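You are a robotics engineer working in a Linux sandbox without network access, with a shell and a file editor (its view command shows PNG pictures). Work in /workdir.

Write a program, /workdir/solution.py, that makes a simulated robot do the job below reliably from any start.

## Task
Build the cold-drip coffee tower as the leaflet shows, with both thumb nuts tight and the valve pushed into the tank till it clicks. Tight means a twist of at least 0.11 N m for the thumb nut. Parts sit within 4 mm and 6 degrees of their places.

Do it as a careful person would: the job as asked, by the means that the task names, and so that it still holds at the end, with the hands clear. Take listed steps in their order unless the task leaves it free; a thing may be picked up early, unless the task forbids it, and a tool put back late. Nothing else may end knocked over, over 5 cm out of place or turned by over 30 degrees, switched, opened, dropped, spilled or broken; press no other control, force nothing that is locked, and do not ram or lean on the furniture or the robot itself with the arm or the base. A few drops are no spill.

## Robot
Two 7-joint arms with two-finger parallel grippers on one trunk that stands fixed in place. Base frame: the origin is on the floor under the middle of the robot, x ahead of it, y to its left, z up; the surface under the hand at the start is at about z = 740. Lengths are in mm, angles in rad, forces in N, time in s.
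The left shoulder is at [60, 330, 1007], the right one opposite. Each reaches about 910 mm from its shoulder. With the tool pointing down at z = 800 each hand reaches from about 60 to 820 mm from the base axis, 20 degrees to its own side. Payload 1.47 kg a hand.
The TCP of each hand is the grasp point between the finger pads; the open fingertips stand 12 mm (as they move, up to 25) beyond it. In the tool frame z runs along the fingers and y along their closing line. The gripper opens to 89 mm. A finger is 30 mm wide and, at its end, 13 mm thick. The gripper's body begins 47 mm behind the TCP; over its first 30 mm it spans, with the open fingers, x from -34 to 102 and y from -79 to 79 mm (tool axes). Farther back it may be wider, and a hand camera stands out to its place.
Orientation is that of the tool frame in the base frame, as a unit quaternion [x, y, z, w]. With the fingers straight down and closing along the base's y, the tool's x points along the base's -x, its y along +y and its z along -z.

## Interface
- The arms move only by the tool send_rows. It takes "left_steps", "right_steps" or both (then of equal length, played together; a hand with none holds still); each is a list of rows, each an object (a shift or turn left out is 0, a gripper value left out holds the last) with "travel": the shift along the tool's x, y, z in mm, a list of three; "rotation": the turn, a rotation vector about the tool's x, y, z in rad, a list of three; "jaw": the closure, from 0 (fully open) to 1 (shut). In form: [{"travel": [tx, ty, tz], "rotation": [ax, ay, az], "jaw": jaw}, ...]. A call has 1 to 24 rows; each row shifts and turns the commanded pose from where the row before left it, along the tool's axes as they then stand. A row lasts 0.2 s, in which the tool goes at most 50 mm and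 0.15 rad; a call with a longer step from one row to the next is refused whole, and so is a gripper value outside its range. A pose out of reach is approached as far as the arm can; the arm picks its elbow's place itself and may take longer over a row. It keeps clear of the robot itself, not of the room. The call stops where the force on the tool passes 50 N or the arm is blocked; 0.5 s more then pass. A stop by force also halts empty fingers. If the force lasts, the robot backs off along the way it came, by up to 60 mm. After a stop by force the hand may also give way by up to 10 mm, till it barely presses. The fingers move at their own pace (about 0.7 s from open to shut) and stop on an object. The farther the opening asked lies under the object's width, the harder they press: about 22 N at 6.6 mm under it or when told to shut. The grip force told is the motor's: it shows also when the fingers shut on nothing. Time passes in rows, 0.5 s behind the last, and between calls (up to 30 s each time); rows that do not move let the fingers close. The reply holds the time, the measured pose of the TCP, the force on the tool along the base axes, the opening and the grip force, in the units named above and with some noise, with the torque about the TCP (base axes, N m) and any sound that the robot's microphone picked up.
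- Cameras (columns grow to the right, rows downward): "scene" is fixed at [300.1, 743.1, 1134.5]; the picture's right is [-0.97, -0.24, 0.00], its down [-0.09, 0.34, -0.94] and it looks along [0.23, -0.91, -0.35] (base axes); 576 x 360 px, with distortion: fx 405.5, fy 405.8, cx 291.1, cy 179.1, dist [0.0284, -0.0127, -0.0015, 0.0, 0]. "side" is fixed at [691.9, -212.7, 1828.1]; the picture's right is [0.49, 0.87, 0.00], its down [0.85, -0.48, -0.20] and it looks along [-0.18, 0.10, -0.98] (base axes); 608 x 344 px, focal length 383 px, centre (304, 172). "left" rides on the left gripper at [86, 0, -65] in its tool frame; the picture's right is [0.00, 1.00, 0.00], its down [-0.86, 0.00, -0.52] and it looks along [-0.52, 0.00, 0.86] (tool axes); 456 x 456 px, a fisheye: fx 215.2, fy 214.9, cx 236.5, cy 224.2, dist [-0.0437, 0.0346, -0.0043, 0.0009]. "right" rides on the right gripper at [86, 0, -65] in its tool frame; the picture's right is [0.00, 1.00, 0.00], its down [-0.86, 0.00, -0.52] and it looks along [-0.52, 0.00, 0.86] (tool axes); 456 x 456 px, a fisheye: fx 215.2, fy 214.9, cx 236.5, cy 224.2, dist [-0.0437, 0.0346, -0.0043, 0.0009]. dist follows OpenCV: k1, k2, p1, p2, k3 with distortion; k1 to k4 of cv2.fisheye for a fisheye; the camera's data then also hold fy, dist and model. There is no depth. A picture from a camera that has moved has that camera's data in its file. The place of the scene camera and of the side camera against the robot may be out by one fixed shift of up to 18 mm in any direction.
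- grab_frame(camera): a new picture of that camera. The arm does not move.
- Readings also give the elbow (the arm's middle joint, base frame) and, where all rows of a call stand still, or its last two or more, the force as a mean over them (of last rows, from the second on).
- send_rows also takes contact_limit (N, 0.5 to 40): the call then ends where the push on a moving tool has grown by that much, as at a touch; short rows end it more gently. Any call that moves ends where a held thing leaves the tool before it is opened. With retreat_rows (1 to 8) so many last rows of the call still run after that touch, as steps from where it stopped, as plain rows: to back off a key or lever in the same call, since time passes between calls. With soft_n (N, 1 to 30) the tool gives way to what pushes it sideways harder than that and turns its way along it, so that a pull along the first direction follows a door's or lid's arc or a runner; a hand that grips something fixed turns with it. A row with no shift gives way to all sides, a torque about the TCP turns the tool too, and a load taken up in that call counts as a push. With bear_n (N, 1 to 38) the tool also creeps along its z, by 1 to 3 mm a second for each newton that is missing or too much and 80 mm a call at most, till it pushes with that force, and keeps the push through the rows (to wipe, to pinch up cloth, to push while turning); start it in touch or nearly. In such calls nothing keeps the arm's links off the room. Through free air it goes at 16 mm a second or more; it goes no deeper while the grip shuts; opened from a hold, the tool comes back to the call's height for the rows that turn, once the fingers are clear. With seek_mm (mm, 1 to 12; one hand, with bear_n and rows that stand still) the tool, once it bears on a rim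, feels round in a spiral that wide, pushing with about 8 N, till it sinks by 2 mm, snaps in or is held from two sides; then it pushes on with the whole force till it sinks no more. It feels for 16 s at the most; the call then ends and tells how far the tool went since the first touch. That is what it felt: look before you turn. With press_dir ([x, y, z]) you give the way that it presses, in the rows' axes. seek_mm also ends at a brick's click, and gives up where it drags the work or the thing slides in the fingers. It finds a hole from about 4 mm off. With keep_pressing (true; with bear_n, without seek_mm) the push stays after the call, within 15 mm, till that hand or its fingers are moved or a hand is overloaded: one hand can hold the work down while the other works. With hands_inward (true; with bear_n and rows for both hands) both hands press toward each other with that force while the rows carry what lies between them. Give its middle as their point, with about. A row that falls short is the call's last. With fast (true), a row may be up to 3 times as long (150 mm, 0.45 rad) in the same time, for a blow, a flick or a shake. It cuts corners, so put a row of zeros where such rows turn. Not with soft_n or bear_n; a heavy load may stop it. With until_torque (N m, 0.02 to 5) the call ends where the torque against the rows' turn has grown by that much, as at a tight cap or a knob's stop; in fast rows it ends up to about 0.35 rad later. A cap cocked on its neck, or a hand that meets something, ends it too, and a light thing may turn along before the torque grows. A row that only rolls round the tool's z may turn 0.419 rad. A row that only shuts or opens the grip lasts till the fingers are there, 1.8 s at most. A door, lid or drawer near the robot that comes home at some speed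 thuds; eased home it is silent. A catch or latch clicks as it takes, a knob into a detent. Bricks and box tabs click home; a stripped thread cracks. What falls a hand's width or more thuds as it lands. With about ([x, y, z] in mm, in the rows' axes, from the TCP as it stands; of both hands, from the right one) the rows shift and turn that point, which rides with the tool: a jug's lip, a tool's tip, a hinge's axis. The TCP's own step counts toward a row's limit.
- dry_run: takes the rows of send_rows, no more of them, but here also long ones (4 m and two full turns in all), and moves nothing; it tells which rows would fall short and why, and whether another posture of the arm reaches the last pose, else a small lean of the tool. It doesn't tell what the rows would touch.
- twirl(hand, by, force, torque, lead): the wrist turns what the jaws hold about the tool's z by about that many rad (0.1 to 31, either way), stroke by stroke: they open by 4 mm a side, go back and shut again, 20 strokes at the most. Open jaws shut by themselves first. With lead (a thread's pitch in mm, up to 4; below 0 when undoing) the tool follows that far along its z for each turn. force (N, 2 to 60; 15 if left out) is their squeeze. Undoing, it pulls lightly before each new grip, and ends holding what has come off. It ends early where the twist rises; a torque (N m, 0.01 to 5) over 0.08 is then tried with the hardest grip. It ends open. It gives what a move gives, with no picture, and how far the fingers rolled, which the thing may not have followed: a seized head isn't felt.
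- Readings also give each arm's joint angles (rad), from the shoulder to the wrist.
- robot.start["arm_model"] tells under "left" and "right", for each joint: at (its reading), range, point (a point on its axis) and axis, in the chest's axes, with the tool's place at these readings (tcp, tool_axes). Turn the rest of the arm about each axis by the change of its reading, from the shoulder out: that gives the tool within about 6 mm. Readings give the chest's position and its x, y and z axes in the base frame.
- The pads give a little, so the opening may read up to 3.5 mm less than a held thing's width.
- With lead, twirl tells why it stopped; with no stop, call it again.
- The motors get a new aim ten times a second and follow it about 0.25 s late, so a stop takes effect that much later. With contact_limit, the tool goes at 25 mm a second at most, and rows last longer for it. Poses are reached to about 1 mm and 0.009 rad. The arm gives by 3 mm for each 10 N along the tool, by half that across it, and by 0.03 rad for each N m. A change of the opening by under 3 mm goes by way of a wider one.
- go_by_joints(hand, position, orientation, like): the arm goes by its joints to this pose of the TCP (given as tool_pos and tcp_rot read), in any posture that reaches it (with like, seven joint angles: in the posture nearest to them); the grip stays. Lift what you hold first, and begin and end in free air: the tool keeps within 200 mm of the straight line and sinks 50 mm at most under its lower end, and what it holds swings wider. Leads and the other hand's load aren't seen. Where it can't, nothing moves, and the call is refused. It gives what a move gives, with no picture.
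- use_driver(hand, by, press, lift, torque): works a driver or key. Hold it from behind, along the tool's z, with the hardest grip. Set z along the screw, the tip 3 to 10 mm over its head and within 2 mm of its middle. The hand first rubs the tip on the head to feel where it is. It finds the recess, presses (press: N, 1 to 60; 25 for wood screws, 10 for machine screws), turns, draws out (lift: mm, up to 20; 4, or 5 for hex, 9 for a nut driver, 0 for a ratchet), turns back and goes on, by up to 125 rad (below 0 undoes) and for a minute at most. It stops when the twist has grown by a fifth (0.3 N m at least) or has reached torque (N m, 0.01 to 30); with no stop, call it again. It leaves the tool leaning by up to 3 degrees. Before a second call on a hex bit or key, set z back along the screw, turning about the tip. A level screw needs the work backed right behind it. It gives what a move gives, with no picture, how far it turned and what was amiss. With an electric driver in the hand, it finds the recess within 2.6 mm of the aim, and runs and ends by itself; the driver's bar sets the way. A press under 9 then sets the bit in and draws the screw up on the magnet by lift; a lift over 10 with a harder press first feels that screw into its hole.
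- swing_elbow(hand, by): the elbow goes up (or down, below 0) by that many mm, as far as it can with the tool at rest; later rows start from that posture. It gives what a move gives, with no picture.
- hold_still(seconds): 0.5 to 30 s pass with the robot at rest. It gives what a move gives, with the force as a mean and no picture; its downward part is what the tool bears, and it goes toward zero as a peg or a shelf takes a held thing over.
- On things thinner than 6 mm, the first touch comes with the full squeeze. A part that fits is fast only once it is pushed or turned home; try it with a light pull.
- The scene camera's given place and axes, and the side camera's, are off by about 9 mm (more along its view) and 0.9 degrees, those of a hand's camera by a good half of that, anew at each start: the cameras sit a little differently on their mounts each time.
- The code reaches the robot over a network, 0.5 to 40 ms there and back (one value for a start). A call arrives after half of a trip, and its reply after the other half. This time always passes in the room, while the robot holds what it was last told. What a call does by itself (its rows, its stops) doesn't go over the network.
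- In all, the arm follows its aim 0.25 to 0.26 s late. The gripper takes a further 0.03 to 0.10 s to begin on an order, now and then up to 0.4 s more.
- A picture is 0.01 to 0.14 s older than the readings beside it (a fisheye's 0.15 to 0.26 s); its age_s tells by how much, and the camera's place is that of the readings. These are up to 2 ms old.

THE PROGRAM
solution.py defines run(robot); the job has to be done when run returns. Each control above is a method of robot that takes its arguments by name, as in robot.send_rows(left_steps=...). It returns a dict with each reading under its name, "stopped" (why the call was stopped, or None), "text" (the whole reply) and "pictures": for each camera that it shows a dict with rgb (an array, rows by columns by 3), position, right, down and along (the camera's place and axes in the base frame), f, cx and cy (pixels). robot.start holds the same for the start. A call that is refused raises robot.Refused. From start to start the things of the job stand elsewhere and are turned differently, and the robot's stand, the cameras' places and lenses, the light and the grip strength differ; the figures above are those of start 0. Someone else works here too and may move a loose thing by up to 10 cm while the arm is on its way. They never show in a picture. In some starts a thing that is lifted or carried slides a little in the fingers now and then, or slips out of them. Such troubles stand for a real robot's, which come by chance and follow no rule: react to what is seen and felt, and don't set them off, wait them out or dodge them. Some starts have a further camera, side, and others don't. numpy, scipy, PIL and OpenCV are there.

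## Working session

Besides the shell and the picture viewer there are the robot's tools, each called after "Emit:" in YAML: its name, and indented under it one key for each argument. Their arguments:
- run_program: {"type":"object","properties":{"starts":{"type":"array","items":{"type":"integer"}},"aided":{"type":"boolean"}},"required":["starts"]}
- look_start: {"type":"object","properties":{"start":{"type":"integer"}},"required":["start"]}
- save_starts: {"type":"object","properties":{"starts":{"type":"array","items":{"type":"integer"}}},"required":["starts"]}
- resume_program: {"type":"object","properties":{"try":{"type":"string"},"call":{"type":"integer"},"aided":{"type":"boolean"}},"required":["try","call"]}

Start 0 reads:
time_s: 0.0
left_tool_pos: [382.4, 84.1, 1064.2]
left_tcp_rot: [0.0, 1.0, 0.0, 0.0]
left_force: [-0.2, -0.1, 0.5]
left_torque: [-0.04, -0.02, 0.01]
left_finger_gap: 88.7
left_grasp_force: 0.1
left_joint angles: [0.737, -0.251, -0.073, 2.023, -0.019, 1.368, -2.473]
left_elbow: [45.6, 348.0, 1306.6]
right_tool_pos: [480.5, -308.4, 1007.0]
right_tcp_rot: [0.0, 1.0, 0.0, 0.0]
right_force: [0.9, 0.6, 0.4]
right_torque: [0.0, -0.02, -0.03]
right_finger_gap: 88.9
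right_grasp_force: 0.1
right_joint angles: [1.288, -0.44, -1.065, 2.107, -0.4, 1.283, -2.754]
right_elbow: [75.6, -441.4, 1283.4]
chest position: [0.1, -0.0, 1006.9]
chest axes: [[1.0, 0.0004, 0.0], [-0.0004, 1.0, 0.0], [0.0, 0.0, 1.0]]
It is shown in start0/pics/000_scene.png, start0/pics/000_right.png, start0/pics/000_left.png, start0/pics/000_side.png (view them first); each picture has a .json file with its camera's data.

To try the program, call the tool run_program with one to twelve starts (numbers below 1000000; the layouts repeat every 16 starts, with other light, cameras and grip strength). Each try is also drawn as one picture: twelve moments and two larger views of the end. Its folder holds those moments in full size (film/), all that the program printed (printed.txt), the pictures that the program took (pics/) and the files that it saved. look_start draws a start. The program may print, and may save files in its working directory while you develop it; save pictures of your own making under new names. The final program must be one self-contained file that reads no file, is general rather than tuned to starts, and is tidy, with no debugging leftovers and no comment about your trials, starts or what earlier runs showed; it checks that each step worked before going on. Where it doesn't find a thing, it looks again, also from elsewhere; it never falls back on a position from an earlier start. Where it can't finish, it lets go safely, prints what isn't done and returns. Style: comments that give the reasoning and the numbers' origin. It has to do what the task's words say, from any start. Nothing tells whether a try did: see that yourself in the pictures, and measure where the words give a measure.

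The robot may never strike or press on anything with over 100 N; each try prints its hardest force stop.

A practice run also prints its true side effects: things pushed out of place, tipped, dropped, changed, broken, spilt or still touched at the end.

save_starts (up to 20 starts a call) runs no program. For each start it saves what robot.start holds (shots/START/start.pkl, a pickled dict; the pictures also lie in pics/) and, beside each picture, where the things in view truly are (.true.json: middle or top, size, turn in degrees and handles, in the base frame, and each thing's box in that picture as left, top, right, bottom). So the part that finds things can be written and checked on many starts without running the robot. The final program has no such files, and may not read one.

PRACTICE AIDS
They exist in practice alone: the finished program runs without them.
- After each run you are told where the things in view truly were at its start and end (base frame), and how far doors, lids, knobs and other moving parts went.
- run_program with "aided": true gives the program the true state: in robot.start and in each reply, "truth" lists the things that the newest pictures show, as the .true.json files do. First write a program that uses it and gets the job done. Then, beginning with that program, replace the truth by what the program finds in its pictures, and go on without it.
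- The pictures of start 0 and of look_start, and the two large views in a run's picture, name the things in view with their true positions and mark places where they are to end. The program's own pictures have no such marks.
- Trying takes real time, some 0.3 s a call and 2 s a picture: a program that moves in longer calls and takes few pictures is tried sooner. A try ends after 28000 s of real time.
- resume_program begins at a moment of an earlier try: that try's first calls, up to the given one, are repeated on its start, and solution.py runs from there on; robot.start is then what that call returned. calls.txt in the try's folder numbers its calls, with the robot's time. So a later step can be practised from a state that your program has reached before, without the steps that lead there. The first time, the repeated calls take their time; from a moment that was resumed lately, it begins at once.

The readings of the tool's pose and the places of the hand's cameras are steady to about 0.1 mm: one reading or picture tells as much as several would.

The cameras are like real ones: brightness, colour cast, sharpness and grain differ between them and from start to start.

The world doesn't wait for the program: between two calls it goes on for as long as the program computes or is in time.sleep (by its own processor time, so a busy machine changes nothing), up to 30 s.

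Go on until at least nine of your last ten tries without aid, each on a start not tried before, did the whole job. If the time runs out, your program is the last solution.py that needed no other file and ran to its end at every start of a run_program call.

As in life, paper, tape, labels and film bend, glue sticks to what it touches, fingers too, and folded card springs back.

```bash
cd /workdir; ls -laR . | head -50; cat start0/pics/*.json; nproc; free -g; python3 -c "import cv2, scipy, numpy; print(cv2.__version__, scipy.__version__, numpy.__version__)"; pip list 2>/dev/null
```

```text
.:
total 16
drwxr-xr-x  4 agent agent 4096 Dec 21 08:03 .
drwxr-xr-x 22 root  root  4096 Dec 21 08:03 ..
drwxr-xr-x  2 agent agent 4096 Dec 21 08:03 pics
drwxr-xr-x  3 agent agent 4096 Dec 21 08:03 start0

./pics:
total 8
drwxr-xr-x 2 agent agent 4096 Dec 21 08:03 .
drwxr-xr-x 4 agent agent 4096 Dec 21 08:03 ..

./start0:
total 12
drwxr-xr-x 3 agent agent 4096 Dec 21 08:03 .
drwxr-xr-x 4 agent agent 4096 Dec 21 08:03 ..
drwxr-xr-x 2 agent agent 4096 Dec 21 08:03 pics

./start0/pics:
total 1084
drwxr-xr-x 2 agent agent   4096 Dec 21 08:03 .
drwxr-xr-x 3 agent agent   4096 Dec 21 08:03 ..
-rw-r--r-- 1 agent agent    269 Jan  1  1970 000_left.json
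-rw-r--r-- 1 agent agent 266388 Jan  1  1970 000_left.png
-rw-r--r-- 1 agent agent    272 Jan  1  1970 000_right.json
-rw-r--r-- 1 agent agent 250543 Jan  1  1970 000_right.png
-rw-r--r-- 1 agent agent    272 Jan  1  1970 000_scene.json
-rw-r--r-- 1 agent agent 264152 Jan  1  1970 000_scene.png
-rw-r--r-- 1 agent agent    195 Jan  1  1970 000_side.json
-rw-r--r-- 1 agent agent 294736 Jan  1  1970 000_side.png
{"position": [296.0, 85.1, 1128.5], "right": [-0.0016, 1.0, -0.0013], "down": [0.8557, 0.002, 0.5173], "along": [0.5174, -0.0002, -0.8557], "f": 215.2, "cx": 236.5, "cy": 224.2, "fy": 214.9, "dist": [-0.0437, 0.0346, -0.0043, 0.0009], "model": "fisheye", "age_s": 0.19}{"position": [394.3, -308.7, 1072.5], "right": [-0.0011, 1.0, -0.001], "down": [0.8556, 0.0014, 0.5176], "along": [0.5176, -0.0002, -0.8556], "f": 215.2, "cx": 236.5, "cy": 224.2, "fy": 214.9, "dist": [-0.0437, 0.0346, -0.0043, 0.0009], "model": "fisheye", "age_s": 0.218}{"position": [300.1, 743.1, 1134.5], "right": [-0.9695, -0.245, 0.0], "down": [-0.0868, 0.3434, -0.9352], "along": [0.2291, -0.9067, -0.3542], "f": 405.5, "cx": 291.1, "cy": 179.1, "fy": 405.8, "dist": [0.0284, -0.0127, -0.0015, 0.0, 0], "model": "radial", "age_s": 0.095}{"position": [691.9, -212.7, 1828.1], "right": [0.4873, 0.8732, 0.0], "down": [0.8547, -0.477, -0.2046], "along": [-0.1787, 0.0997, -0.9788], "f": 383.1, "cx": 304.0, "cy": 172.0, "age_s": 0.114}2
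               total        used        free      shared  buff/cache   available
Mem:               3           0           3           0           0           3
Swap:              0           0           0
4.12.0 1.16.1 2.3.5
```

View /workdir/start0/pics/000_scene.png

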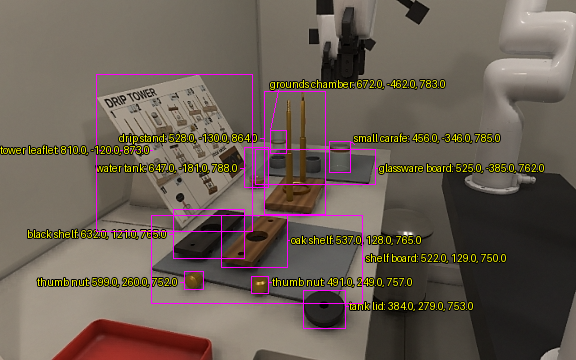

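View /workdir/start0/pics/000_right.png

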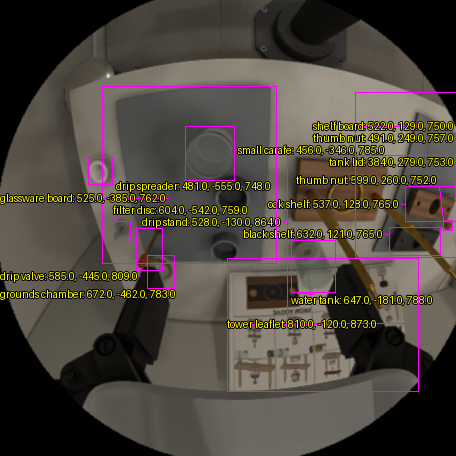

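View /workdir/start0/pics/000_left.png

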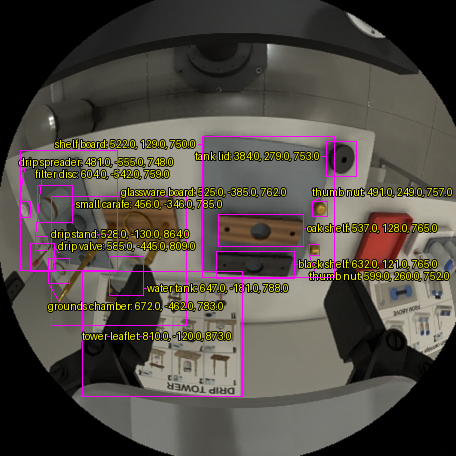

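View /workdir/start0/pics/000_side.png

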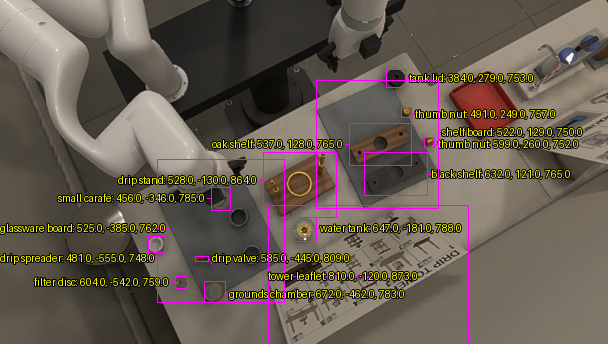

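Emit:
save_starts:
  starts: [0,1,2,3,4,5,6,7,8,9,10,11,12,13,14,15]

```text
shots/0: start.pkl, pics/000_scene.true.json, pics/000_right.true.json, pics/000_left.true.json, pics/000_side.true.json
shots/1: start.pkl, pics/000_scene.true.json, pics/000_right.true.json, pics/000_left.true.json, pics/000_side.true.json
shots/2: start.pkl, pics/000_scene.true.json, pics/000_right.true.json, pics/000_left.true.json, pics/000_side.true.json
shots/3: start.pkl, pics/000_scene.true.json, pics/000_right.true.json, pics/000_left.true.json, pics/000_side.true.json
shots/4: start.pkl, pics/000_scene.true.json, pics/000_right.true.json, pics/000_left.true.json, pics/000_side.true.json
shots/5: start.pkl, pics/000_scene.true.json, pics/000_right.true.json, pics/000_left.true.json, pics/000_side.true.json
shots/6: start.pkl, pics/000_scene.true.json, pics/000_right.true.json, pics/000_left.true.json, pics/000_side.true.json
shots/7: start.pkl, pics/000_scene.true.json, pics/000_right.true.json, pics/000_left.true.json, pics/000_side.true.json
shots/8: start.pkl, pics/000_scene.true.json, pics/000_right.true.json, pics/000_left.true.json, pics/000_side.true.json
shots/9: start.pkl, pics/000_scene.true.json, pics/000_right.true.json, pics/000_left.true.json, pics/000_side.true.json
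shots/10: start.pkl, pics/000_scene.true.json, pics/000_right.true.json, pics/000_left.true.json, pics/000_side.true.json
shots/11: start.pkl, pics/000_scene.true.json, pics/000_right.true.json, pics/000_left.true.json, pics/000_side.true.json
shots/12: start.pkl, pics/000_scene.true.json, pics/000_right.true.json, pics/000_left.true.json, pics/000_side.true.json
shots/13: start.pkl, pics/000_scene.true.json, pics/000_right.true.json, pics/000_left.true.json, pics/000_side.true.json
shots/14: start.pkl, pics/000_scene.true.json, pics/000_right.true.json, pics/000_left.true.json, pics/000_side.true.json
shots/15: start.pkl, pics/000_scene.true.json, pics/000_right.true.json, pics/000_left.true.json, pics/000_side.true.json
```

```bash
cd /workdir; ls shots/0 shots/0/pics; cat shots/0/pics/000_side.true.json; python3 -c "
import pickle
d=pickle.load(open('shots/0/start.pkl','rb'))
for k,v in d.items():
    if k=='pictures':
        for c,p in v.items(): print(c,{a:(b if a!='rgb' else b.shape) for a,b in p.items()})
    else: print(k,':',v)
"
```

```text
shots/0:
pics
start.pkl

shots/0/pics:
000_left.json
000_left.png
000_left.true.json
000_right.json
000_right.png
000_right.true.json
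000_scene.json
000_scene.png
000_scene.true.json
000_side.json
000_side.png
000_side.true.json
{"time_s": 0.0, "things": [{"name": "drip stand", "centre": [528.0, -130.0, 864.0], "size": [175.0, 110.0, 248.0], "yaw": -90.0, "tilt": 0, "foot_top_z": [740.0, 988.0], "box": [263, 152, 336, 217]}, {"name": "small carafe", "centre": [456.0, -346.0, 785.0], "size": [56.0, 56.0, 75.0], "yaw": 100.0, "tilt": 0, "foot_top_z": [748.0, 823.0], "box": [211, 187, 230, 210]}, {"name": "oak shelf", "centre": [537.0, 128.0, 765.0], "size": [168.0, 58.0, 11.0], "yaw": -94.0, "tilt": 0, "foot_top_z": [760.0, 771.0], "box": [349, 123, 411, 165]}, {"name": "grounds chamber", "centre": [672.0, -462.0, 783.0], "size": [52.0, 52.0, 70.0], "yaw": 26.0, "tilt": 0, "foot_top_z": [748.0, 818.0], "box": [204, 281, 225, 302]}, {"name": "filter disc", "centre": [604.0, -542.0, 759.0], "size": [32.0, 32.0, 38.0], "yaw": -161.0, "tilt": 0, "foot_top_z": [740.0, 778.0], "box": [175, 276, 187, 288]}, {"name": "drip spreader", "centre": [481.0, -555.0, 748.0], "size": [42.0, 42.0, 17.0], "yaw": -45.0, "tilt": 0, "foot_top_z": [740.0, 757.0], "box": [148, 236, 165, 252]}, {"name": "black shelf", "centre": [632.0, 121.0, 765.0], "size": [168.0, 58.0, 11.0], "yaw": -94.0, "tilt": 0, "foot_top_z": [760.0, 771.0], "box": [364, 152, 427, 195]}, {"name": "water tank", "centre": [647.0, -181.0, 788.0], "size": [58.0, 58.0, 97.0], "yaw": 44.0, "tilt": 0, "foot_top_z": [740.0, 837.0], "box": [293, 217, 316, 241]}, {"name": "tank lid", "centre": [384.0, 279.0, 753.0], "size": [58.0, 58.0, 17.0], "yaw": 72.0, "tilt": 12, "foot_top_z": [738.0, 768.0], "box": [386, 69, 405, 87]}, {"name": "thumb nut", "centre": [599.0, 260.0, 752.0], "size": [25.0, 25.0, 18.0], "yaw": 171.0, "tilt": 90, "foot_top_z": [737.0, 767.0], "box":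 [424, 137, 434, 147]}, {"name": "thumb nut", "centre": [491.0, 249.0, 757.0], "size": [25.0, 25.0, 18.0], "yaw": -106.0, "tilt": 0, "foot_top_z": [748.0, 766.0], "box": [401, 107, 411, 117]}, {"name": "drip valve", "centre": [585.0, -445.0, 809.0], "size": [12.0, 12.0, 123.0], "yaw": -90.0, "tilt": 0, "foot_top_z": [748.0, 871.0], "box": [195, 256, 208, 261]}, {"name": "glassware board", "centre": [525.0, -385.0, 762.0], "size": [240.0, 320.0, 44.0], "yaw": -90.0, "tilt": 0, "foot_top_z": [740.0, 784.0], "box": [157, 159, 284, 302]}, {"name": "shelf board", "centre": [522.0, 129.0, 750.0], "size": [240.0, 320.0, 20.0], "yaw": -94.0, "tilt": 0, "foot_top_z": [740.0, 760.0], "box": [316, 80, 438, 208]}, {"name": "tower leaflet", "centre": [810.0, -120.0, 873.0], "size": [420.0, 193.0, 265.0], "yaw": -90.0, "tilt": 0, "foot_top_z": [740.0, 1005.0], "box": [268, 205, 468, 344]}]}stopped : None
text : time_s: 0.0
left_tool_pos: [382.4, 84.1, 1064.2]
left_tcp_rot: [0.0, 1.0, 0.0, 0.0]
left_force: [-0.2, -0.1, 0.5]
left_torque: [-0.04, -0.02, 0.01]
left_finger_gap: 88.7
left_grasp_force: 0.1
left_joint angles: [0.737, -0.251, -0.073, 2.023, -0.019, 1.368, -2.473]
left_elbow: [45.6, 348.0, 1306.6]
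right_tool_pos: [480.5, -308.4, 1007.0]
right_tcp_rot: [0.0, 1.0, 0.0, 0.0]
right_force: [0.9, 0.6, 0.4]
right_torque: [0.0, -0.02, -0.03]
right_finger_gap: 88.9
right_grasp_force: 0.1
right_joint angles: [1.288, -0.44, -1.065, 2.107, -0.4, 1.283, -2.754]
right_elbow: [75.6, -441.4, 1283.4]
chest position: [0.1, -0.0, 1006.9]
chest axes: [[1.0, 0.0004, 0.0], [-0.0004, 1.0, 0.0], [0.0, 0.0, 1.0]]
time_s : 0.0
left_tool_pos : [382.4, 84.1, 1064.2]
left_tcp_rot : [0.0, 1.0, 0.0, 0.0]
left_force : [-0.2, -0.1, 0.5]
left_torque : [-0.04, -0.02, 0.01]
left_finger_gap : 88.7
left_grasp_force : 0.1
left_joint angles : [0.737, -0.251, -0.073, 2.023, -0.019, 1.368, -2.473]
left_elbow : [45.6, 348.0, 1306.6]
right_tool_pos : [480.5, -308.4, 1007.0]
right_tcp_rot : [0.0, 1.0, 0.0, 0.0]
right_force : [0.9, 0.6, 0.4]
right_torque : [0.0, -0.02, -0.03]
right_finger_gap : 88.9
right_grasp_force : 0.1
right_joint angles : [1.288, -0.44, -1.065, 2.107, -0.4, 1.283, -2.754]
right_elbow : [75.6, -441.4, 1283.4]
chest position : [0.1, -0.0, 1006.9]
chest axes : [[1.0, 0.0004, 0.0], [-0.0004, 1.0, 0.0], [0.0, 0.0, 1.0]]
scene {'position': array([ 300.1,  743.1, 1134.5]), 'right': array([-0.9695, -0.245 ,  0.    ]), 'down': array([-0.0868,  0.3434, -0.9352]), 'along': array([ 0.2291, -0.9067, -0.3542]), 'f': 405.5, 'cx': 291.1, 'cy': 179.1, 'fy': 405.8, 'dist': array([ 0.0284, -0.0127, -0.0015,  0.    ,  0.    ]), 'model': 'radial', 'age_s': 0.095, 'rgb': (360, 576, 3)}
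right {'position': array([ 394.3, -308.7, 1072.5]), 'right': array([-0.0011,  1.    , -0.001 ]), 'down': array([0.8556, 0.0014, 0.5176]), 'along': array([ 5.176e-01, -2.000e-04, -8.556e-01]), 'f': 215.2, 'cx': 236.5, 'cy': 224.2, 'fy': 214.9, 'dist': array([-0.0437,  0.0346, -0.0043,  0.0009]), 'model': 'fisheye', 'age_s': 0.218, 'rgb': (456, 456, 3)}
left {'position': array([ 296. ,   85.1, 1128.5]), 'right': array([-0.0016,  1.    , -0.0013]), 'down': array([0.8557, 0.002 , 0.5173]), 'along': array([ 5.174e-01, -2.000e-04, -8.557e-01]), 'f': 215.2, 'cx': 236.5, 'cy': 224.2, 'fy': 214.9, 'dist': array([-0.0437,  0.0346, -0.0043,  0.0009]), 'model': 'fisheye', 'age_s': 0.19, 'rgb': (456, 456, 3)}
side {'position': array([ 691.9, -212.7, 1828.1]), 'right': array([0.4873, 0.8732, 0.    ]), 'down': array([ 0.8547, -0.477 , -0.2046]), 'along': array([-0.1787,  0.0997, -0.9788]), 'f': 383.1, 'cx': 304.0, 'cy': 172.0, 'age_s': 0.114, 'rgb': (344, 608, 3)}
arm_model : {'left': {'at': [0.73583, -0.25063, -0.07365, 2.02266, -0.01868, 1.36886, -2.47296], 'range': [[-3.05433, 3.05433], [-2.02458, 2.05949], [-3.05433, 3.05433], [-0.05236, 3.15905], [-3.05433, 3.05433], [-1.65806, 3.10669], [-3.05433, 3.05433]], 'point': [[60.0, 330.0, 0.0], [60.0, 330.0, 0.0], [6.1, 378.8, 283.9], [46.3, 347.6, 296.8], [322.8, 131.2, 304.0], [322.8, 131.2, 304.0], [382.5, 84.1, 207.0]], 'axis': [[0.0, 0.0, -1.0], [0.6712, 0.7413, 0.0], [0.1838, -0.1664, -0.9688], [0.6165, 0.7871, -0.0182], [-0.769, 0.607, 0.2006], [0.6196, 0.785, 0.0], [0.0001, 0.0, 1.0]], 'slides': [False, False, False, False, False, False, False], 'tcp': [382.5, 84.1, 57.2], 'tool_axes': [[-1.0, -0.0005, 0.0001], [-0.0005, 1.0, 0.0], [-0.0001, 0.0, -1.0]]}, 'right': {'at': [1.28858, -0.44052, -1.065, 2.10714, -0.39968, 1.28194, -2.75483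], 'range': [[-3.05433, 3.05433], [-2.02458, 2.05949], [-3.05433, 3.05433], [-0.05236, 3.15905], [-3.05433, 3.05433], [-1.65806, 3.10669], [-3.05433, 3.05433]], 'point': [[60.0, -330.0, 0.0], [60.0, -330.0, 0.0], [25.2, -450.0, 265.0], [75.7, -440.7, 275.9], [410.0, -337.0, 246.8], [410.0, -337.0, 246.8], [480.4, -308.3, 149.8]], 'axis': [[0.0, 0.0, 1.0], [-0.9605, 0.2784, 0.0], [-0.1187, -0.4095, 0.9046], [-0.2451, 0.8949, 0.3729], [0.8877, 0.3618, -0.2847], [-0.3774, 0.926, -0.0001], [0.0002, -0.0001, -1.0]], 'slides': [False, False, False, False, False, False, False], 'tcp': [480.4, -308.3, 0.0], 'tool_axes': [[-1.0, -0.0003, -0.0002], [-0.0003, 1.0, -0.0001], [0.0002, -0.0001, -1.0]]}}
```

```bash
cd /workdir; mkdir -p dev view; cat > dev/truth.py <<'E'
import json,glob,pickle
def truth(s):
    out={}
    for f in sorted(glob.glob(f'/workdir/shots/{s}/pics/*.true.json')):
        for t in json.load(open(f))['things']:
            out[(t['name'],tuple(t['centre']))]=t
    return sorted(out.values(),key=lambda t:t['name'])
if __name__=='__main__':
  for s in range(16):
    d=pickle.load(open(f'/workdir/shots/{s}/start.pkl','rb'))
    print('== start',s,list(d['pictures']),d['left_tool_pos'],d['right_tool_pos'],d['chest position'], d['pictures']['scene']['position'])
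    for t in truth(s): print('  ',t['name'],t['centre'],t['size'],t['yaw'],t['tilt'],t['foot_top_z'],{k:v for k,v in t.items() if k not in('name','centre','size','yaw','tilt','foot_top_z','box')})
E
python3 dev/truth.py
```

```text
== start 0 ['scene', 'right', 'left', 'side'] [382.4, 84.1, 1064.2] [480.5, -308.4, 1007.0] [0.1, -0.0, 1006.9] [ 300.1  743.1 1134.5]
   black shelf [632.0, 121.0, 765.0] [168.0, 58.0, 11.0] -94.0 0 [760.0, 771.0] {}
   drip spreader [481.0, -555.0, 748.0] [42.0, 42.0, 17.0] -45.0 0 [740.0, 757.0] {}
   drip stand [528.0, -130.0, 864.0] [175.0, 110.0, 248.0] -90.0 0 [740.0, 988.0] {}
   drip valve [585.0, -445.0, 809.0] [12.0, 12.0, 123.0] -90.0 0 [748.0, 871.0] {}
   filter disc [604.0, -542.0, 759.0] [32.0, 32.0, 38.0] -161.0 0 [740.0, 778.0] {}
   glassware board [525.0, -385.0, 762.0] [240.0, 320.0, 44.0] -90.0 0 [740.0, 784.0] {}
   grounds chamber [672.0, -462.0, 783.0] [52.0, 52.0, 70.0] 26.0 0 [748.0, 818.0] {}
   oak shelf [537.0, 128.0, 765.0] [168.0, 58.0, 11.0] -94.0 0 [760.0, 771.0] {}
   shelf board [522.0, 129.0, 750.0] [240.0, 320.0, 20.0] -94.0 0 [740.0, 760.0] {}
   small carafe [456.0, -346.0, 785.0] [56.0, 56.0, 75.0] 100.0 0 [748.0, 823.0] {}
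   tank lid [384.0, 279.0, 753.0] [58.0, 58.0, 17.0] 72.0 12 [738.0, 768.0] {}
   thumb nut [599.0, 260.0, 752.0] [25.0, 25.0, 18.0] 171.0 90 [737.0, 767.0] {}
   thumb nut [491.0, 249.0, 757.0] [25.0, 25.0, 18.0] -106.0 0 [748.0, 766.0] {}
   tower leaflet [810.0, -120.0, 873.0] [420.0, 193.0, 265.0] -90.0 0 [740.0, 1005.0] {}
   water tank [647.0, -181.0, 788.0] [58.0, 58.0, 97.0] 44.0 0 [740.0, 837.0] {}
== start 1 ['scene', 'right', 'left', 'side'] [439.1, 146.4, 1028.0] [430.6, -169.7, 1075.9] [-0.2, -0.0, 1007.1] [ 103.5 -808.7 1236.6]
   black shelf [742.0, 177.0, 765.0] [168.0, 58.0, 11.0] -93.0 0 [760.0, 771.0] {}
   drip spreader [584.0, -493.0, 748.0] [42.0, 42.0, 17.0] -71.0 0 [740.0, 757.0] {}
   drip stand [588.0, -99.0, 864.0] [175.0, 110.0, 248.0] -24.0 0 [740.0, 988.0] {}
   drip valve [685.0, -395.0, 809.0] [12.0, 12.0, 123.0] -90.0 0 [748.0, 871.0] {}
   filter disc [689.0, -483.0, 759.0] [32.0, 32.0, 38.0] 34.0 0 [740.0, 778.0] {}
   glassware board [625.0, -335.0, 762.0] [240.0, 320.0, 44.0] -90.0 0 [740.0, 784.0] {}
   grounds chamber [760.0, -208.0, 775.0] [52.0, 52.0, 70.0] -164.0 0 [740.0, 810.0] {}
   oak shelf [647.0, 182.0, 765.0] [168.0, 58.0, 11.0] -93.0 0 [760.0, 771.0] {}
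   shelf board [632.0, 183.0, 750.0] [240.0, 320.0, 20.0] -93.0 0 [740.0, 760.0] {}
   small carafe [745.0, -358.0, 785.0] [56.0, 56.0, 75.0] -84.0 0 [748.0, 823.0] {}
   tank lid [549.0, 358.0, 749.0] [58.0, 58.0, 17.0] 75.0 0 [740.0, 757.0] {}
   thumb nut [517.0, 143.0, 757.0] [25.0, 25.0, 18.0] 154.0 0 [748.0, 766.0] {}
   thumb nut [626.0, 338.0, 749.0] [25.0, 25.0, 18.0] -91.0 0 [740.0, 758.0] {}
   water tank [763.0, -13.0, 788.0] [58.0, 58.0, 97.0] -172.0 0 [740.0, 837.0] {}
== start 2 ['scene', 'right', 'left', 'side'] [426.0, 180.9, 1043.9] [421.2, -191.9, 1034.5] [-0.2, -0.0, 1007.0] [  64.4 1063.5 1202.8]
   black shelf [583.0, 150.0, 765.0] [168.0, 58.0, 11.0] -90.0 0 [760.0, 771.0] {}
   drip spreader [420.0, -559.0, 748.0] [42.0, 42.0, 17.0] 118.0 0 [740.0, 757.0] {}
   drip stand [557.0, -139.0, 864.0] [175.0, 110.0, 248.0] 95.0 0 [740.0, 988.0] {}
   drip valve [531.0, -439.0, 809.0] [12.0, 12.0, 123.0] -92.0 0 [748.0, 871.0] {}
   filter disc [313.0, -532.0, 759.0] [32.0, 32.0, 38.0] -172.0 0 [740.0, 778.0] {}
   glassware board [473.0, -378.0, 762.0] [240.0, 320.0, 44.0] -92.0 0 [740.0, 784.0] {}
   grounds chamber [525.0, -304.0, 783.0] [52.0, 52.0, 70.0] -106.0 0 [748.0, 818.0] {}
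   oak shelf [488.0, 149.0, 765.0] [168.0, 58.0, 11.0] -90.0 0 [760.0, 771.0] {}
   scrap tray [535.0, 460.0, 755.0] [140.0, 170.0, 30.0] -90.0 0 [740.0, 770.0] {}
   shelf board [473.0, 149.0, 750.0] [240.0, 320.0, 20.0] -90.0 0 [740.0, 760.0] {}
   small carafe [428.0, -342.0, 785.0] [56.0, 56.0, 75.0] -18.0 0 [748.0, 823.0] {}
   tank lid [361.0, 144.0, 756.0] [58.0, 58.0, 17.0] 69.0 0 [748.0, 765.0] {}
   thumb nut [350.0, 241.0, 757.0] [25.0, 25.0, 18.0] -179.0 0 [748.0, 766.0] {}
   thumb nut [480.0, 308.0, 749.0] [25.0, 25.0, 18.0] 56.0 0 [740.0, 758.0] {}
   tower leaflet [758.0, -64.0, 873.0] [420.0, 193.0, 265.0] -88.0 0 [740.0, 1005.0] {}
   water tank [589.0, -440.0, 796.0] [58.0, 58.0, 97.0] 162.0 0 [748.0, 845.0] {}
== start 3 ['scene', 'right', 'left', 'side'] [416.0, 202.6, 1065.3] [421.6, -191.0, 1077.2] [0.1, -0.2, 1006.9] [  81.8 1021.2 1335.1]
   black shelf [589.0, 167.0, 765.0] [168.0, 58.0, 11.0] -89.0 0 [760.0, 771.0] {}
   drip spreader [550.0, -511.0, 754.0] [42.0, 42.0, 17.0] 25.0 28 [733.0, 775.0] {}
   drip stand [438.0, -105.0, 864.0] [175.0, 110.0, 248.0] 59.0 0 [740.0, 988.0] {}
   drip valve [535.0, -445.0, 809.0] [12.0, 12.0, 123.0] -90.0 0 [748.0, 871.0] {}
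   filter disc [427.0, -460.0, 767.0] [32.0, 32.0, 38.0] 39.0 0 [748.0, 786.0] {}
   glassware board [475.0, -385.0, 762.0] [240.0, 320.0, 44.0] -90.0 0 [740.0, 784.0] {}
   grounds chamber [602.0, -64.0, 775.0] [52.0, 52.0, 70.0] -36.0 0 [740.0, 810.0] {}
   oak shelf [494.0, 166.0, 765.0] [168.0, 58.0, 11.0] -89.0 0 [760.0, 771.0] {}
   scrap tray [535.0, 460.0, 755.0] [140.0, 170.0, 30.0] -90.0 0 [740.0, 770.0] {}
   shelf board [479.0, 166.0, 750.0] [240.0, 320.0, 20.0] -89.0 0 [740.0, 760.0] {}
   small carafe [295.0, -305.0, 782.0] [56.0, 56.0, 75.0] 127.0 12 [737.0, 827.0] {}
   tank lid [315.0, 94.0, 755.0] [58.0, 58.0, 17.0] 161.0 18 [736.0, 775.0] {}
   thumb nut [509.0, 303.0, 753.0] [25.0, 25.0, 18.0] -169.0 90 [736.0, 769.0] {}
   thumb nut [399.0, 251.0, 757.0] [25.0, 25.0, 18.0] -142.0 0 [748.0, 766.0] {}
   tower leaflet [762.0, -135.0, 873.0] [420.0, 193.0, 265.0] -91.0 0 [740.0, 1005.0] {}
   water tank [548.0, -279.0, 796.0] [58.0, 58.0, 97.0] 142.0 0 [748.0, 845.0] {}
== start 4 ['scene', 'right', 'left', 'side'] [432.4, 165.2, 1060.8] [581.2, -276.3, 1002.0] [0.1, 0.1, 1007.1] [  -1.2  644.4 1081.4]
   black shelf [746.0, 135.0, 765.0] [168.0, 58.0, 11.0] -90.0 0 [760.0, 771.0] {}
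   drip spreader [476.0, -391.0, 756.0] [42.0, 42.0, 17.0] -27.0 0 [748.0, 765.0] {}
   drip stand [636.0, -65.0, 864.0] [175.0, 110.0, 248.0] -4.0 0 [740.0, 988.0] {}
   drip valve [687.0, -411.0, 809.0] [12.0, 12.0, 123.0] -83.0 0 [748.0, 871.0] {}
   filter disc [620.0, -446.0, 767.0] [32.0, 32.0, 38.0] -79.0 0 [748.0, 786.0] {}
   glassware board [620.0, -358.0, 762.0] [240.0, 320.0, 44.0] -83.0 0 [740.0, 784.0] {}
   grounds chamber [668.0, -295.0, 783.0] [52.0, 52.0, 70.0] 83.0 0 [748.0, 818.0] {}
   oak shelf [651.0, 136.0, 765.0] [168.0, 58.0, 11.0] -90.0 0 [760.0, 771.0] {}
   shelf board [636.0, 136.0, 750.0] [240.0, 320.0, 20.0] -90.0 0 [740.0, 760.0] {}
   small carafe [768.0, -344.0, 785.0] [56.0, 56.0, 75.0] 74.0 0 [748.0, 823.0] {}
   tank lid [551.0, 346.0, 749.0] [58.0, 58.0, 17.0] 73.0 0 [740.0, 757.0] {}
   thumb nut [489.0, 156.0, 757.0] [25.0, 25.0, 18.0] -47.0 0 [748.0, 766.0] {}
   thumb nut [578.0, 198.0, 757.0] [25.0, 25.0, 18.0] 51.0 0 [748.0, 766.0] {}
   water tank [731.0, -186.0, 788.0] [58.0, 58.0, 97.0] -69.0 0 [740.0, 837.0] {}
== start 5 ['scene', 'right', 'left', 'side'] [395.7, 239.7, 1105.0] [379.6, -96.3, 1069.1] [-0.1, 0.1, 1007.0] [ 372.4  798.2 1135.5]
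   black shelf [735.0, 245.0, 765.0] [168.0, 58.0, 11.0] -90.0 0 [760.0, 771.0] {}
   drip spreader [761.0, -318.0, 756.0] [42.0, 42.0, 17.0] 3.0 0 [748.0, 765.0] {}
   drip stand [596.0, 14.0, 864.0] [175.0, 110.0, 248.0] -23.0 0 [740.0, 988.0] {}
   drip valve [685.0, -345.0, 809.0] [12.0, 12.0, 123.0] -90.0 0 [748.0, 871.0] {}
   filter disc [705.0, -432.0, 759.0] [32.0, 32.0, 38.0] 158.0 0 [740.0, 778.0] {}
   glassware board [625.0, -285.0, 762.0] [240.0, 320.0, 44.0] -90.0 0 [740.0, 784.0] {}
   grounds chamber [595.0, -145.0, 775.0] [52.0, 52.0, 70.0] -160.0 0 [740.0, 810.0] {}
   oak shelf [640.0, 245.0, 765.0] [168.0, 58.0, 11.0] -90.0 0 [760.0, 771.0] {}
   shelf board [625.0, 245.0, 750.0] [240.0, 320.0, 20.0] -90.0 0 [740.0, 760.0] {}
   small carafe [514.0, -428.0, 782.0] [56.0, 56.0, 75.0] 162.0 11 [738.0, 825.0] {}
   tank lid [467.0, 190.0, 756.0] [58.0, 58.0, 17.0] 3.0 0 [748.0, 765.0] {}
   thumb nut [576.0, 283.0, 757.0] [25.0, 25.0, 18.0] 153.0 0 [748.0, 766.0] {}
   thumb nut [455.0, 358.0, 753.0] [25.0, 25.0, 18.0] -161.0 26 [738.0, 768.0] {}
   water tank [619.0, -310.0, 796.0] [58.0, 58.0, 97.0] -39.0 0 [748.0, 845.0] {}
== start 6 ['scene', 'right', 'left', 'side'] [383.8, 78.1, 1088.2] [370.2, -277.7, 1088.9] [0.1, 0.1, 1007.1] [ -55.4 -902.9 1160. ]
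   black shelf [627.0, 120.0, 765.0] [168.0, 58.0, 11.0] -87.0 0 [760.0, 771.0] {}
   drip spreader [672.0, -415.0, 756.0] [42.0, 42.0, 17.0] 89.0 0 [748.0, 765.0] {}
   drip stand [560.0, -203.0, 864.0] [175.0, 110.0, 248.0] -19.0 0 [740.0, 988.0] {}
   drip valve [585.0, -495.0, 809.0] [12.0, 12.0, 123.0] -90.0 0 [748.0, 871.0] {}
   filter disc [594.0, -403.0, 767.0] [32.0, 32.0, 38.0] 64.0 0 [748.0, 786.0] {}
   glassware board [525.0, -435.0, 762.0] [240.0, 320.0, 44.0] -90.0 0 [740.0, 784.0] {}
   grounds chamber [456.0, -365.0, 783.0] [52.0, 52.0, 70.0] 63.0 0 [748.0, 818.0] {}
   oak shelf [532.0, 116.0, 765.0] [168.0, 58.0, 11.0] -87.0 0 [760.0, 771.0] {}
   shelf board [517.0, 115.0, 750.0] [240.0, 320.0, 20.0] -87.0 0 [740.0, 760.0] {}
   small carafe [536.0, -591.0, 777.0] [56.0, 56.0, 75.0] -50.0 0 [740.0, 815.0] {}
   tank lid [430.0, 82.0, 756.0] [58.0, 58.0, 17.0] -80.0 0 [748.0, 765.0] {}
   thumb nut [459.0, 152.0, 757.0] [25.0, 25.0, 18.0] -166.0 0 [748.0, 766.0] {}
   thumb nut [342.0, 36.0, 752.0] [25.0, 25.0, 18.0] -81.0 90 [734.0, 770.0] {}
   water tank [503.0, -494.0, 796.0] [58.0, 58.0, 97.0] -108.0 0 [748.0, 845.0] {}
== start 7 ['scene', 'right', 'left', 'side'] [370.1, 128.2, 1087.1] [360.0, -153.7, 1084.4] [-0.0, 0.0, 1006.9] [  76.2 -725.3 1286.8]
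   black shelf [788.0, 177.0, 765.0] [168.0, 58.0, 11.0] -90.0 0 [760.0, 771.0] {}
   drip spreader [578.0, -507.0, 748.0] [42.0, 42.0, 17.0] 148.0 0 [740.0, 757.0] {}
   drip stand [701.0, -114.0, 864.0] [175.0, 110.0, 248.0] 172.0 0 [740.0, 988.0] {}
   drip valve [735.0, -395.0, 809.0] [12.0, 12.0, 123.0] -90.0 0 [748.0, 871.0] {}
   filter disc [661.0, -341.0, 767.0] [32.0, 32.0, 38.0] 116.0 0 [748.0, 786.0] {}
   grounds chamber [746.0, -488.0, 775.0] [52.0, 52.0, 70.0] 45.0 0 [740.0, 810.0] {}
   oak shelf [693.0, 177.0, 765.0] [168.0, 58.0, 11.0] -90.0 0 [760.0, 771.0] {}
   small carafe [556.0, -254.0, 785.0] [56.0, 56.0, 75.0] 89.0 0 [748.0, 823.0] {}
   tank lid [582.0, 192.0, 756.0] [58.0, 58.0, 17.0] 149.0 0 [748.0, 765.0] {}
   thumb nut [709.0, 349.0, 749.0] [25.0, 25.0, 18.0] 45.0 0 [740.0, 758.0] {}
   thumb nut [503.0, 203.0, 749.0] [25.0, 25.0, 18.0] -164.0 0 [740.0, 758.0] {}
   water tank [610.0, -427.0, 796.0] [58.0, 58.0, 97.0] 164.0 0 [748.0, 845.0] {}
== start 8 ['scene', 'right', 'left', 'side'] [438.7, 148.5, 1017.1] [426.7, -179.3, 1073.1] [-0.1, 0.0, 1007.1] [ 181.4  752.9 1133.6]
   black shelf [687.0, 155.0, 765.0] [168.0, 58.0, 11.0] -87.0 0 [760.0, 771.0] {}
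   drip spreader [417.0, -459.0, 755.0] [42.0, 42.0, 17.0] -169.0 32 [735.0, 775.0] {}
   drip stand [554.0, -79.0, 864.0] [175.0, 110.0, 248.0] 0.0 0 [740.0, 988.0] {}
   drip valve [640.0, -411.0, 809.0] [12.0, 12.0, 123.0] -88.0 0 [748.0, 871.0] {}
   filter disc [442.0, -297.0, 767.0] [32.0, 32.0, 38.0] 63.0 0 [748.0, 786.0] {}
   glassware board [579.0, -353.0, 762.0] [240.0, 320.0, 44.0] -88.0 0 [740.0, 784.0] {}
   grounds chamber [571.0, -455.0, 783.0] [52.0, 52.0, 70.0] 90.0 0 [748.0, 818.0] {}
   oak shelf [592.0, 150.0, 765.0] [168.0, 58.0, 11.0] -87.0 0 [760.0, 771.0] {}
   shelf board [577.0, 149.0, 750.0] [240.0, 320.0, 20.0] -87.0 0 [740.0, 760.0] {}
   small carafe [697.0, -373.0, 785.0] [56.0, 56.0, 75.0] 138.0 0 [748.0, 823.0] {}
   tank lid [550.0, 331.0, 749.0] [58.0, 58.0, 17.0] 105.0 0 [740.0, 757.0] {}
   thumb nut [405.0, 222.0, 754.0] [25.0, 25.0, 18.0] -152.0 27 [738.0, 769.0] {}
   thumb nut [527.0, 179.0, 757.0] [25.0, 25.0, 18.0] 103.0 0 [748.0, 766.0] {}
   water tank [693.0, -193.0, 788.0] [58.0, 58.0, 97.0] 148.0 0 [740.0, 837.0] {}
== start 9 ['scene', 'right', 'left', 'side'] [463.8, 219.6, 1005.6] [357.1, -160.6, 1095.0] [-0.1, 0.0, 1007.1] [ 119.7  677.2 1208.1]
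   black shelf [685.0, 145.0, 765.0] [168.0, 58.0, 11.0] -90.0 0 [760.0, 771.0] {}
   drip spreader [538.0, -448.0, 756.0] [42.0, 42.0, 17.0] 24.0 0 [748.0, 765.0] {}
   drip stand [508.0, -64.0, 864.0] [175.0, 110.0, 248.0] 8.0 0 [740.0, 988.0] {}
   drip valve [635.0, -445.0, 809.0] [12.0, 12.0, 123.0] -90.0 0 [748.0, 871.0] {}
   filter disc [449.0, -565.0, 759.0] [32.0, 32.0, 38.0] 125.0 0 [740.0, 778.0] {}
   grounds chamber [663.0, -242.0, 775.0] [52.0, 52.0, 70.0] 175.0 0 [740.0, 810.0] {}
   oak shelf [590.0, 145.0, 765.0] [168.0, 58.0, 11.0] -90.0 0 [760.0, 771.0] {}
   scrap tray [635.0, 460.0, 755.0] [140.0, 170.0, 30.0] -90.0 0 [740.0, 770.0] {}
   shelf board [575.0, 145.0, 750.0] [240.0, 320.0, 20.0] -90.0 0 [740.0, 760.0] {}
   small carafe [432.0, -316.0, 785.0] [56.0, 56.0, 75.0] 27.0 0 [748.0, 823.0] {}
   tank lid [488.0, 304.0, 749.0] [58.0, 58.0, 17.0] 21.0 0 [740.0, 757.0] {}
   thumb nut [428.0, 160.0, 757.0] [25.0, 25.0, 18.0] 85.0 0 [748.0, 766.0] {}
   thumb nut [485.0, 184.0, 757.0] [25.0, 25.0, 18.0] 39.0 0 [748.0, 766.0] {}
   water tank [569.0, -181.0, 788.0] [58.0, 58.0, 97.0] 97.0 0 [740.0, 837.0] {}
== start 10 ['scene', 'right', 'left', 'side'] [369.8, 129.4, 1080.7] [420.2, -193.9, 1051.7] [-0.0, 0.2, 1007.0] [  52.9  691.4 1233.9]
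   black shelf [635.0, 195.0, 765.0] [168.0, 58.0, 11.0] -90.0 0 [760.0, 771.0] {}
   drip spreader [684.0, -479.0, 748.0] [42.0, 42.0, 17.0] 49.0 0 [740.0, 757.0] {}
   drip stand [468.0, -52.0, 864.0] [175.0, 110.0, 248.0] 86.0 0 [740.0, 988.0] {}
   drip valve [594.0, -363.0, 809.0] [12.0, 12.0, 123.0] -87.0 0 [748.0, 871.0] {}
   filter disc [587.0, -299.0, 767.0] [32.0, 32.0, 38.0] 99.0 0 [748.0, 786.0] {}
   glassware board [530.0, -306.0, 762.0] [240.0, 320.0, 44.0] -87.0 0 [740.0, 784.0] {}
   grounds chamber [562.0, -485.0, 764.0] [52.0, 52.0, 70.0] 28.0 72 [719.0, 810.0] {}
   oak shelf [540.0, 195.0, 765.0] [168.0, 58.0, 11.0] -90.0 0 [760.0, 771.0] {}
   shelf board [525.0, 195.0, 750.0] [240.0, 320.0, 20.0] -90.0 0 [740.0, 760.0] {}
   small carafe [514.0, -331.0, 785.0] [56.0, 56.0, 75.0] 174.0 0 [748.0, 823.0] {}
   tank lid [445.0, 176.0, 756.0] [58.0, 58.0, 17.0] 69.0 0 [748.0, 765.0] {}
   thumb nut [450.0, 323.0, 754.0] [25.0, 25.0, 18.0] -173.0 30 [739.0, 769.0] {}
   thumb nut [353.0, 134.0, 753.0] [25.0, 25.0, 18.0] 69.0 21 [739.0, 767.0] {}
   water tank [619.0, -205.0, 796.0] [58.0, 58.0, 97.0] -28.0 0 [748.0, 845.0] {}
== start 11 ['scene', 'right', 'left', 'side'] [387.8, 54.4, 1096.6] [276.0, -667.4, 1089.1] [-0.1, 0.0, 1006.7] [ 134.1  920.8 1322.7]
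   black shelf [735.0, 45.0, 765.0] [168.0, 58.0, 11.0] -90.0 0 [760.0, 771.0] {}
   drip spreader [570.0, -604.0, 756.0] [42.0, 42.0, 17.0] 148.0 0 [748.0, 765.0] {}
   drip stand [565.0, -227.0, 864.0] [175.0, 110.0, 248.0] -83.0 0 [740.0, 988.0] {}
   drip valve [685.0, -545.0, 809.0] [12.0, 12.0, 123.0] -90.0 0 [748.0, 871.0] {}
   filter disc [639.0, -547.0, 767.0] [32.0, 32.0, 38.0] 32.0 0 [748.0, 786.0] {}
   grounds chamber [697.0, -466.0, 783.0] [52.0, 52.0, 70.0] 106.0 0 [748.0, 818.0] {}
   oak shelf [640.0, 45.0, 765.0] [168.0, 58.0, 11.0] -90.0 0 [760.0, 771.0] {}
   shelf board [625.0, 45.0, 750.0] [240.0, 320.0, 20.0] -90.0 0 [740.0, 760.0] {}
   small carafe [657.0, -656.0, 777.0] [56.0, 56.0, 75.0] -160.0 0 [740.0, 815.0] {}
   tank lid [466.0, 100.0, 756.0] [58.0, 58.0, 17.0] 1.0 0 [748.0, 765.0] {}
   thumb nut [579.0, 67.0, 757.0] [25.0, 25.0, 18.0] 85.0 0 [748.0, 766.0] {}
   thumb nut [556.0, 190.0, 749.0] [25.0, 25.0, 18.0] -10.0 0 [740.0, 758.0] {}
   water tank [703.0, -154.0, 788.0] [58.0, 58.0, 97.0] 169.0 0 [740.0, 837.0] {}
== start 12 ['scene', 'right', 'left', 'side'] [578.4, 282.1, 1009.4] [409.9, -215.1, 1053.7] [-0.0, -0.1, 1007.1] [ 235.6  817.7 1097.5]
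   black shelf [644.0, 174.0, 765.0] [168.0, 58.0, 11.0] -91.0 0 [760.0, 771.0] {}
   drip spreader [676.0, -322.0, 756.0] [42.0, 42.0, 17.0] -110.0 0 [748.0, 765.0] {}
   drip stand [471.0, -57.0, 864.0] [175.0, 110.0, 248.0] 179.0 0 [740.0, 988.0] {}
   drip valve [585.0, -395.0, 809.0] [12.0, 12.0, 123.0] -90.0 0 [748.0, 871.0] {}
   filter disc [512.0, -506.0, 759.0] [32.0, 32.0, 38.0] -71.0 0 [740.0, 778.0] {}
   glassware board [525.0, -335.0, 762.0] [240.0, 320.0, 44.0] -90.0 0 [740.0, 784.0] {}
   grounds chamber [743.0, -415.0, 764.0] [52.0, 52.0, 70.0] -81.0 72 [719.0, 810.0] {}
   oak shelf [549.0, 176.0, 765.0] [168.0, 58.0, 11.0] -91.0 0 [760.0, 771.0] {}
   scrap tray [585.0, 510.0, 755.0] [140.0, 170.0, 30.0] -90.0 0 [740.0, 770.0] {}
   shelf board [534.0, 177.0, 750.0] [240.0, 320.0, 20.0] -91.0 0 [740.0, 760.0] {}
   small carafe [480.0, -304.0, 785.0] [56.0, 56.0, 75.0] 101.0 0 [748.0, 823.0] {}
   tank lid [364.0, 161.0, 754.0] [58.0, 58.0, 17.0] -77.0 15 [737.0, 772.0] {}
   thumb nut [411.0, 334.0, 749.0] [25.0, 25.0, 18.0] -18.0 0 [740.0, 758.0] {}
   thumb nut [414.0, 248.0, 757.0] [25.0, 25.0, 18.0] 101.0 0 [748.0, 766.0] {}
   water tank [623.0, -53.0, 788.0] [58.0, 58.0, 97.0] -162.0 0 [740.0, 837.0] {}
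== start 13 ['scene', 'right', 'left', 'side'] [373.8, 115.6, 1070.9] [411.5, -212.1, 1060.9] [-0.0, -0.0, 1007.1] [ 300.3  624.1 1237.2]
   black shelf [738.0, 83.0, 765.0] [168.0, 58.0, 11.0] -91.0 0 [760.0, 771.0] {}
   drip spreader [549.0, -405.0, 756.0] [42.0, 42.0, 17.0] -137.0 0 [748.0, 765.0] {}
   drip stand [587.0, -181.0, 864.0] [175.0, 110.0, 248.0] 52.0 0 [740.0, 988.0] {}
   drip valve [688.0, -493.0, 809.0] [12.0, 12.0, 123.0] -92.0 0 [748.0, 871.0] {}
   filter disc [459.0, -380.0, 763.0] [32.0, 32.0, 38.0] 132.0 22 [737.0, 789.0] {}
   glassware board [631.0, -431.0, 762.0] [240.0, 320.0, 44.0] -92.0 0 [740.0, 784.0] {}
   grounds chamber [739.0, -154.0, 775.0] [52.0, 52.0, 70.0] -138.0 0 [740.0, 810.0] {}
   oak shelf [643.0, 84.0, 765.0] [168.0, 58.0, 11.0] -91.0 0 [760.0, 771.0] {}
   shelf board [628.0, 85.0, 750.0] [240.0, 320.0, 20.0] -91.0 0 [740.0, 760.0] {}
   small carafe [627.0, -563.0, 783.0] [56.0, 56.0, 75.0] -150.0 18 [736.0, 831.0] {}
   tank lid [538.0, 102.0, 756.0] [58.0, 58.0, 17.0] -173.0 0 [748.0, 765.0] {}
   thumb nut [693.0, 211.0, 754.0] [25.0, 25.0, 18.0] -108.0 32 [738.0, 770.0] {}
   thumb nut [471.0, 241.0, 749.0] [25.0, 25.0, 18.0] -173.0 0 [740.0, 758.0] {}
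   water tank [795.0, -472.0, 788.0] [58.0, 58.0, 97.0] -41.0 0 [740.0, 837.0] {}
== start 14 ['scene', 'right', 'left', 'side'] [450.3, 106.9, 1053.8] [400.8, -231.4, 1066.6] [-0.1, -0.0, 1007.1] [ -32.4 -875.9 1288.4]
   black shelf [735.0, 45.0, 765.0] [168.0, 58.0, 11.0] -90.0 0 [760.0, 771.0] {}
   drip spreader [620.0, -582.0, 756.0] [42.0, 42.0, 17.0] -56.0 0 [748.0, 765.0] {}
   drip stand [561.0, -211.0, 864.0] [175.0, 110.0, 248.0] -93.0 0 [740.0, 988.0] {}
   drip valve [685.0, -545.0, 809.0] [12.0, 12.0, 123.0] -90.0 0 [748.0, 871.0] {}
   filter disc [499.0, -671.0, 759.0] [32.0, 32.0, 38.0] -100.0 0 [740.0, 778.0] {}
   grounds chamber [556.0, -367.0, 783.0] [52.0, 52.0, 70.0] -31.0 0 [748.0, 818.0] {}
   oak shelf [640.0, 45.0, 765.0] [168.0, 58.0, 11.0] -90.0 0 [760.0, 771.0] {}
   shelf board [625.0, 45.0, 750.0] [240.0, 320.0, 20.0] -90.0 0 [740.0, 760.0] {}
   small carafe [477.0, -511.0, 785.0] [56.0, 56.0, 75.0] 150.0 0 [748.0, 823.0] {}
   tank lid [556.0, 32.0, 756.0] [58.0, 58.0, 17.0] 43.0 0 [748.0, 765.0] {}
   thumb nut [495.0, 151.0, 757.0] [25.0, 25.0, 18.0] -124.0 0 [748.0, 766.0] {}
   thumb nut [554.0, 179.0, 749.0] [25.0, 25.0, 18.0] -98.0 0 [740.0, 758.0] {}
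   water tank [735.0, -299.0, 788.0] [58.0, 58.0, 97.0] 111.0 0 [740.0, 837.0] {}
== start 15 ['scene', 'right', 'left', 'side'] [372.5, 120.9, 1089.1] [358.1, -158.8, 1100.3] [-0.0, -0.0, 1007.2] [ 160.3  962.1 1332.7]
   black shelf [685.0, 95.0, 765.0] [168.0, 58.0, 11.0] -90.0 0 [760.0, 771.0] {}
   drip spreader [495.0, -356.0, 756.0] [42.0, 42.0, 17.0] -136.0 0 [748.0, 765.0] {}
   drip stand [524.0, -173.0, 864.0] [175.0, 110.0, 248.0] 120.0 0 [740.0, 988.0] {}
   drip valve [635.0, -495.0, 809.0] [12.0, 12.0, 123.0] -90.0 0 [748.0, 871.0] {}
   filter disc [632.0, -571.0, 763.0] [32.0, 32.0, 38.0] -16.0 19 [738.0, 787.0] {}
   grounds chamber [718.0, -220.0, 775.0] [52.0, 52.0, 70.0] -74.0 0 [740.0, 810.0] {}
   oak shelf [590.0, 95.0, 765.0] [168.0, 58.0, 11.0] -90.0 0 [760.0, 771.0] {}
   shelf board [575.0, 95.0, 750.0] [240.0, 320.0, 20.0] -90.0 0 [740.0, 760.0] {}
   small carafe [580.0, -439.0, 785.0] [56.0, 56.0, 75.0] -102.0 0 [748.0, 823.0] {}
   tank lid [437.0, 61.0, 756.0] [58.0, 58.0, 17.0] 42.0 0 [748.0, 765.0] {}
   thumb nut [592.0, 257.0, 749.0] [25.0, 25.0, 18.0] -41.0 0 [740.0, 758.0] {}
   thumb nut [516.0, 93.0, 757.0] [25.0, 25.0, 18.0] 59.0 0 [748.0, 766.0] {}
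   water tank [693.0, -129.0, 788.0] [58.0, 58.0, 97.0] -15.0 0 [740.0, 837.0] {}
```

```bash
cd /workdir; python3 -c "
import cv2,numpy as np
for n in ['scene','side']:
    im=cv2.imread(f'shots/0/pics/000_{n}.png'); cv2.imwrite(f'view/{n}.png',cv2.resize(im,None,fx=2.5,fy=2.5,interpolation=cv2.INTER_CUBIC))
ims=[cv2.imread(f'shots/{s}/pics/000_scene.png') for s in range(16)]
print([i.shape for i in ims])
ims=[cv2.resize(i,(480,300)) for i in ims]
cv2.imwrite('view/all_scene.png',np.vstack([np.hstack(ims[i*4:i*4+4]) for i in range(4)]))
ims=[cv2.imread(f'shots/{s}/pics/000_side.png') for s in range(16)]
print([i.shape for i in ims])
ims=[cv2.resize(i,(480,280)) for i in ims]
cv2.imwrite('view/all_side.png',np.vstack([np.hstack(ims[i*4:i*4+4]) for i in range(4)]))
ims=[cv2.imread(f'shots/{s}/pics/000_left.png') for s in range(16)]
print([i.shape for i in ims])
"
```

```text
[(360, 576, 3), (360, 576, 3), (360, 576, 3), (360, 576, 3), (360, 576, 3), (360, 576, 3), (360, 576, 3), (360, 576, 3), (360, 576, 3), (360, 576, 3), (360, 576, 3), (360, 576, 3), (360, 576, 3), (360, 576, 3), (360, 576, 3), (360, 576, 3)]
[(344, 608, 3), (344, 608, 3), (344, 608, 3), (344, 608, 3), (344, 608, 3), (344, 608, 3), (344, 608, 3), (344, 608, 3), (344, 608, 3), (344, 608, 3), (344, 608, 3), (344, 608, 3), (344, 608, 3), (344, 608, 3), (344, 608, 3), (344, 608, 3)]
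[(456, 456, 3), (456, 456, 3), (456, 456, 3), (456, 456, 3), (456, 456, 3), (456, 456, 3), (456, 456, 3), (456, 456, 3), (456, 456, 3), (456, 456, 3), (456, 456, 3), (456, 456, 3), (456, 456, 3), (456, 456, 3), (456, 456, 3), (456, 456, 3)]
```

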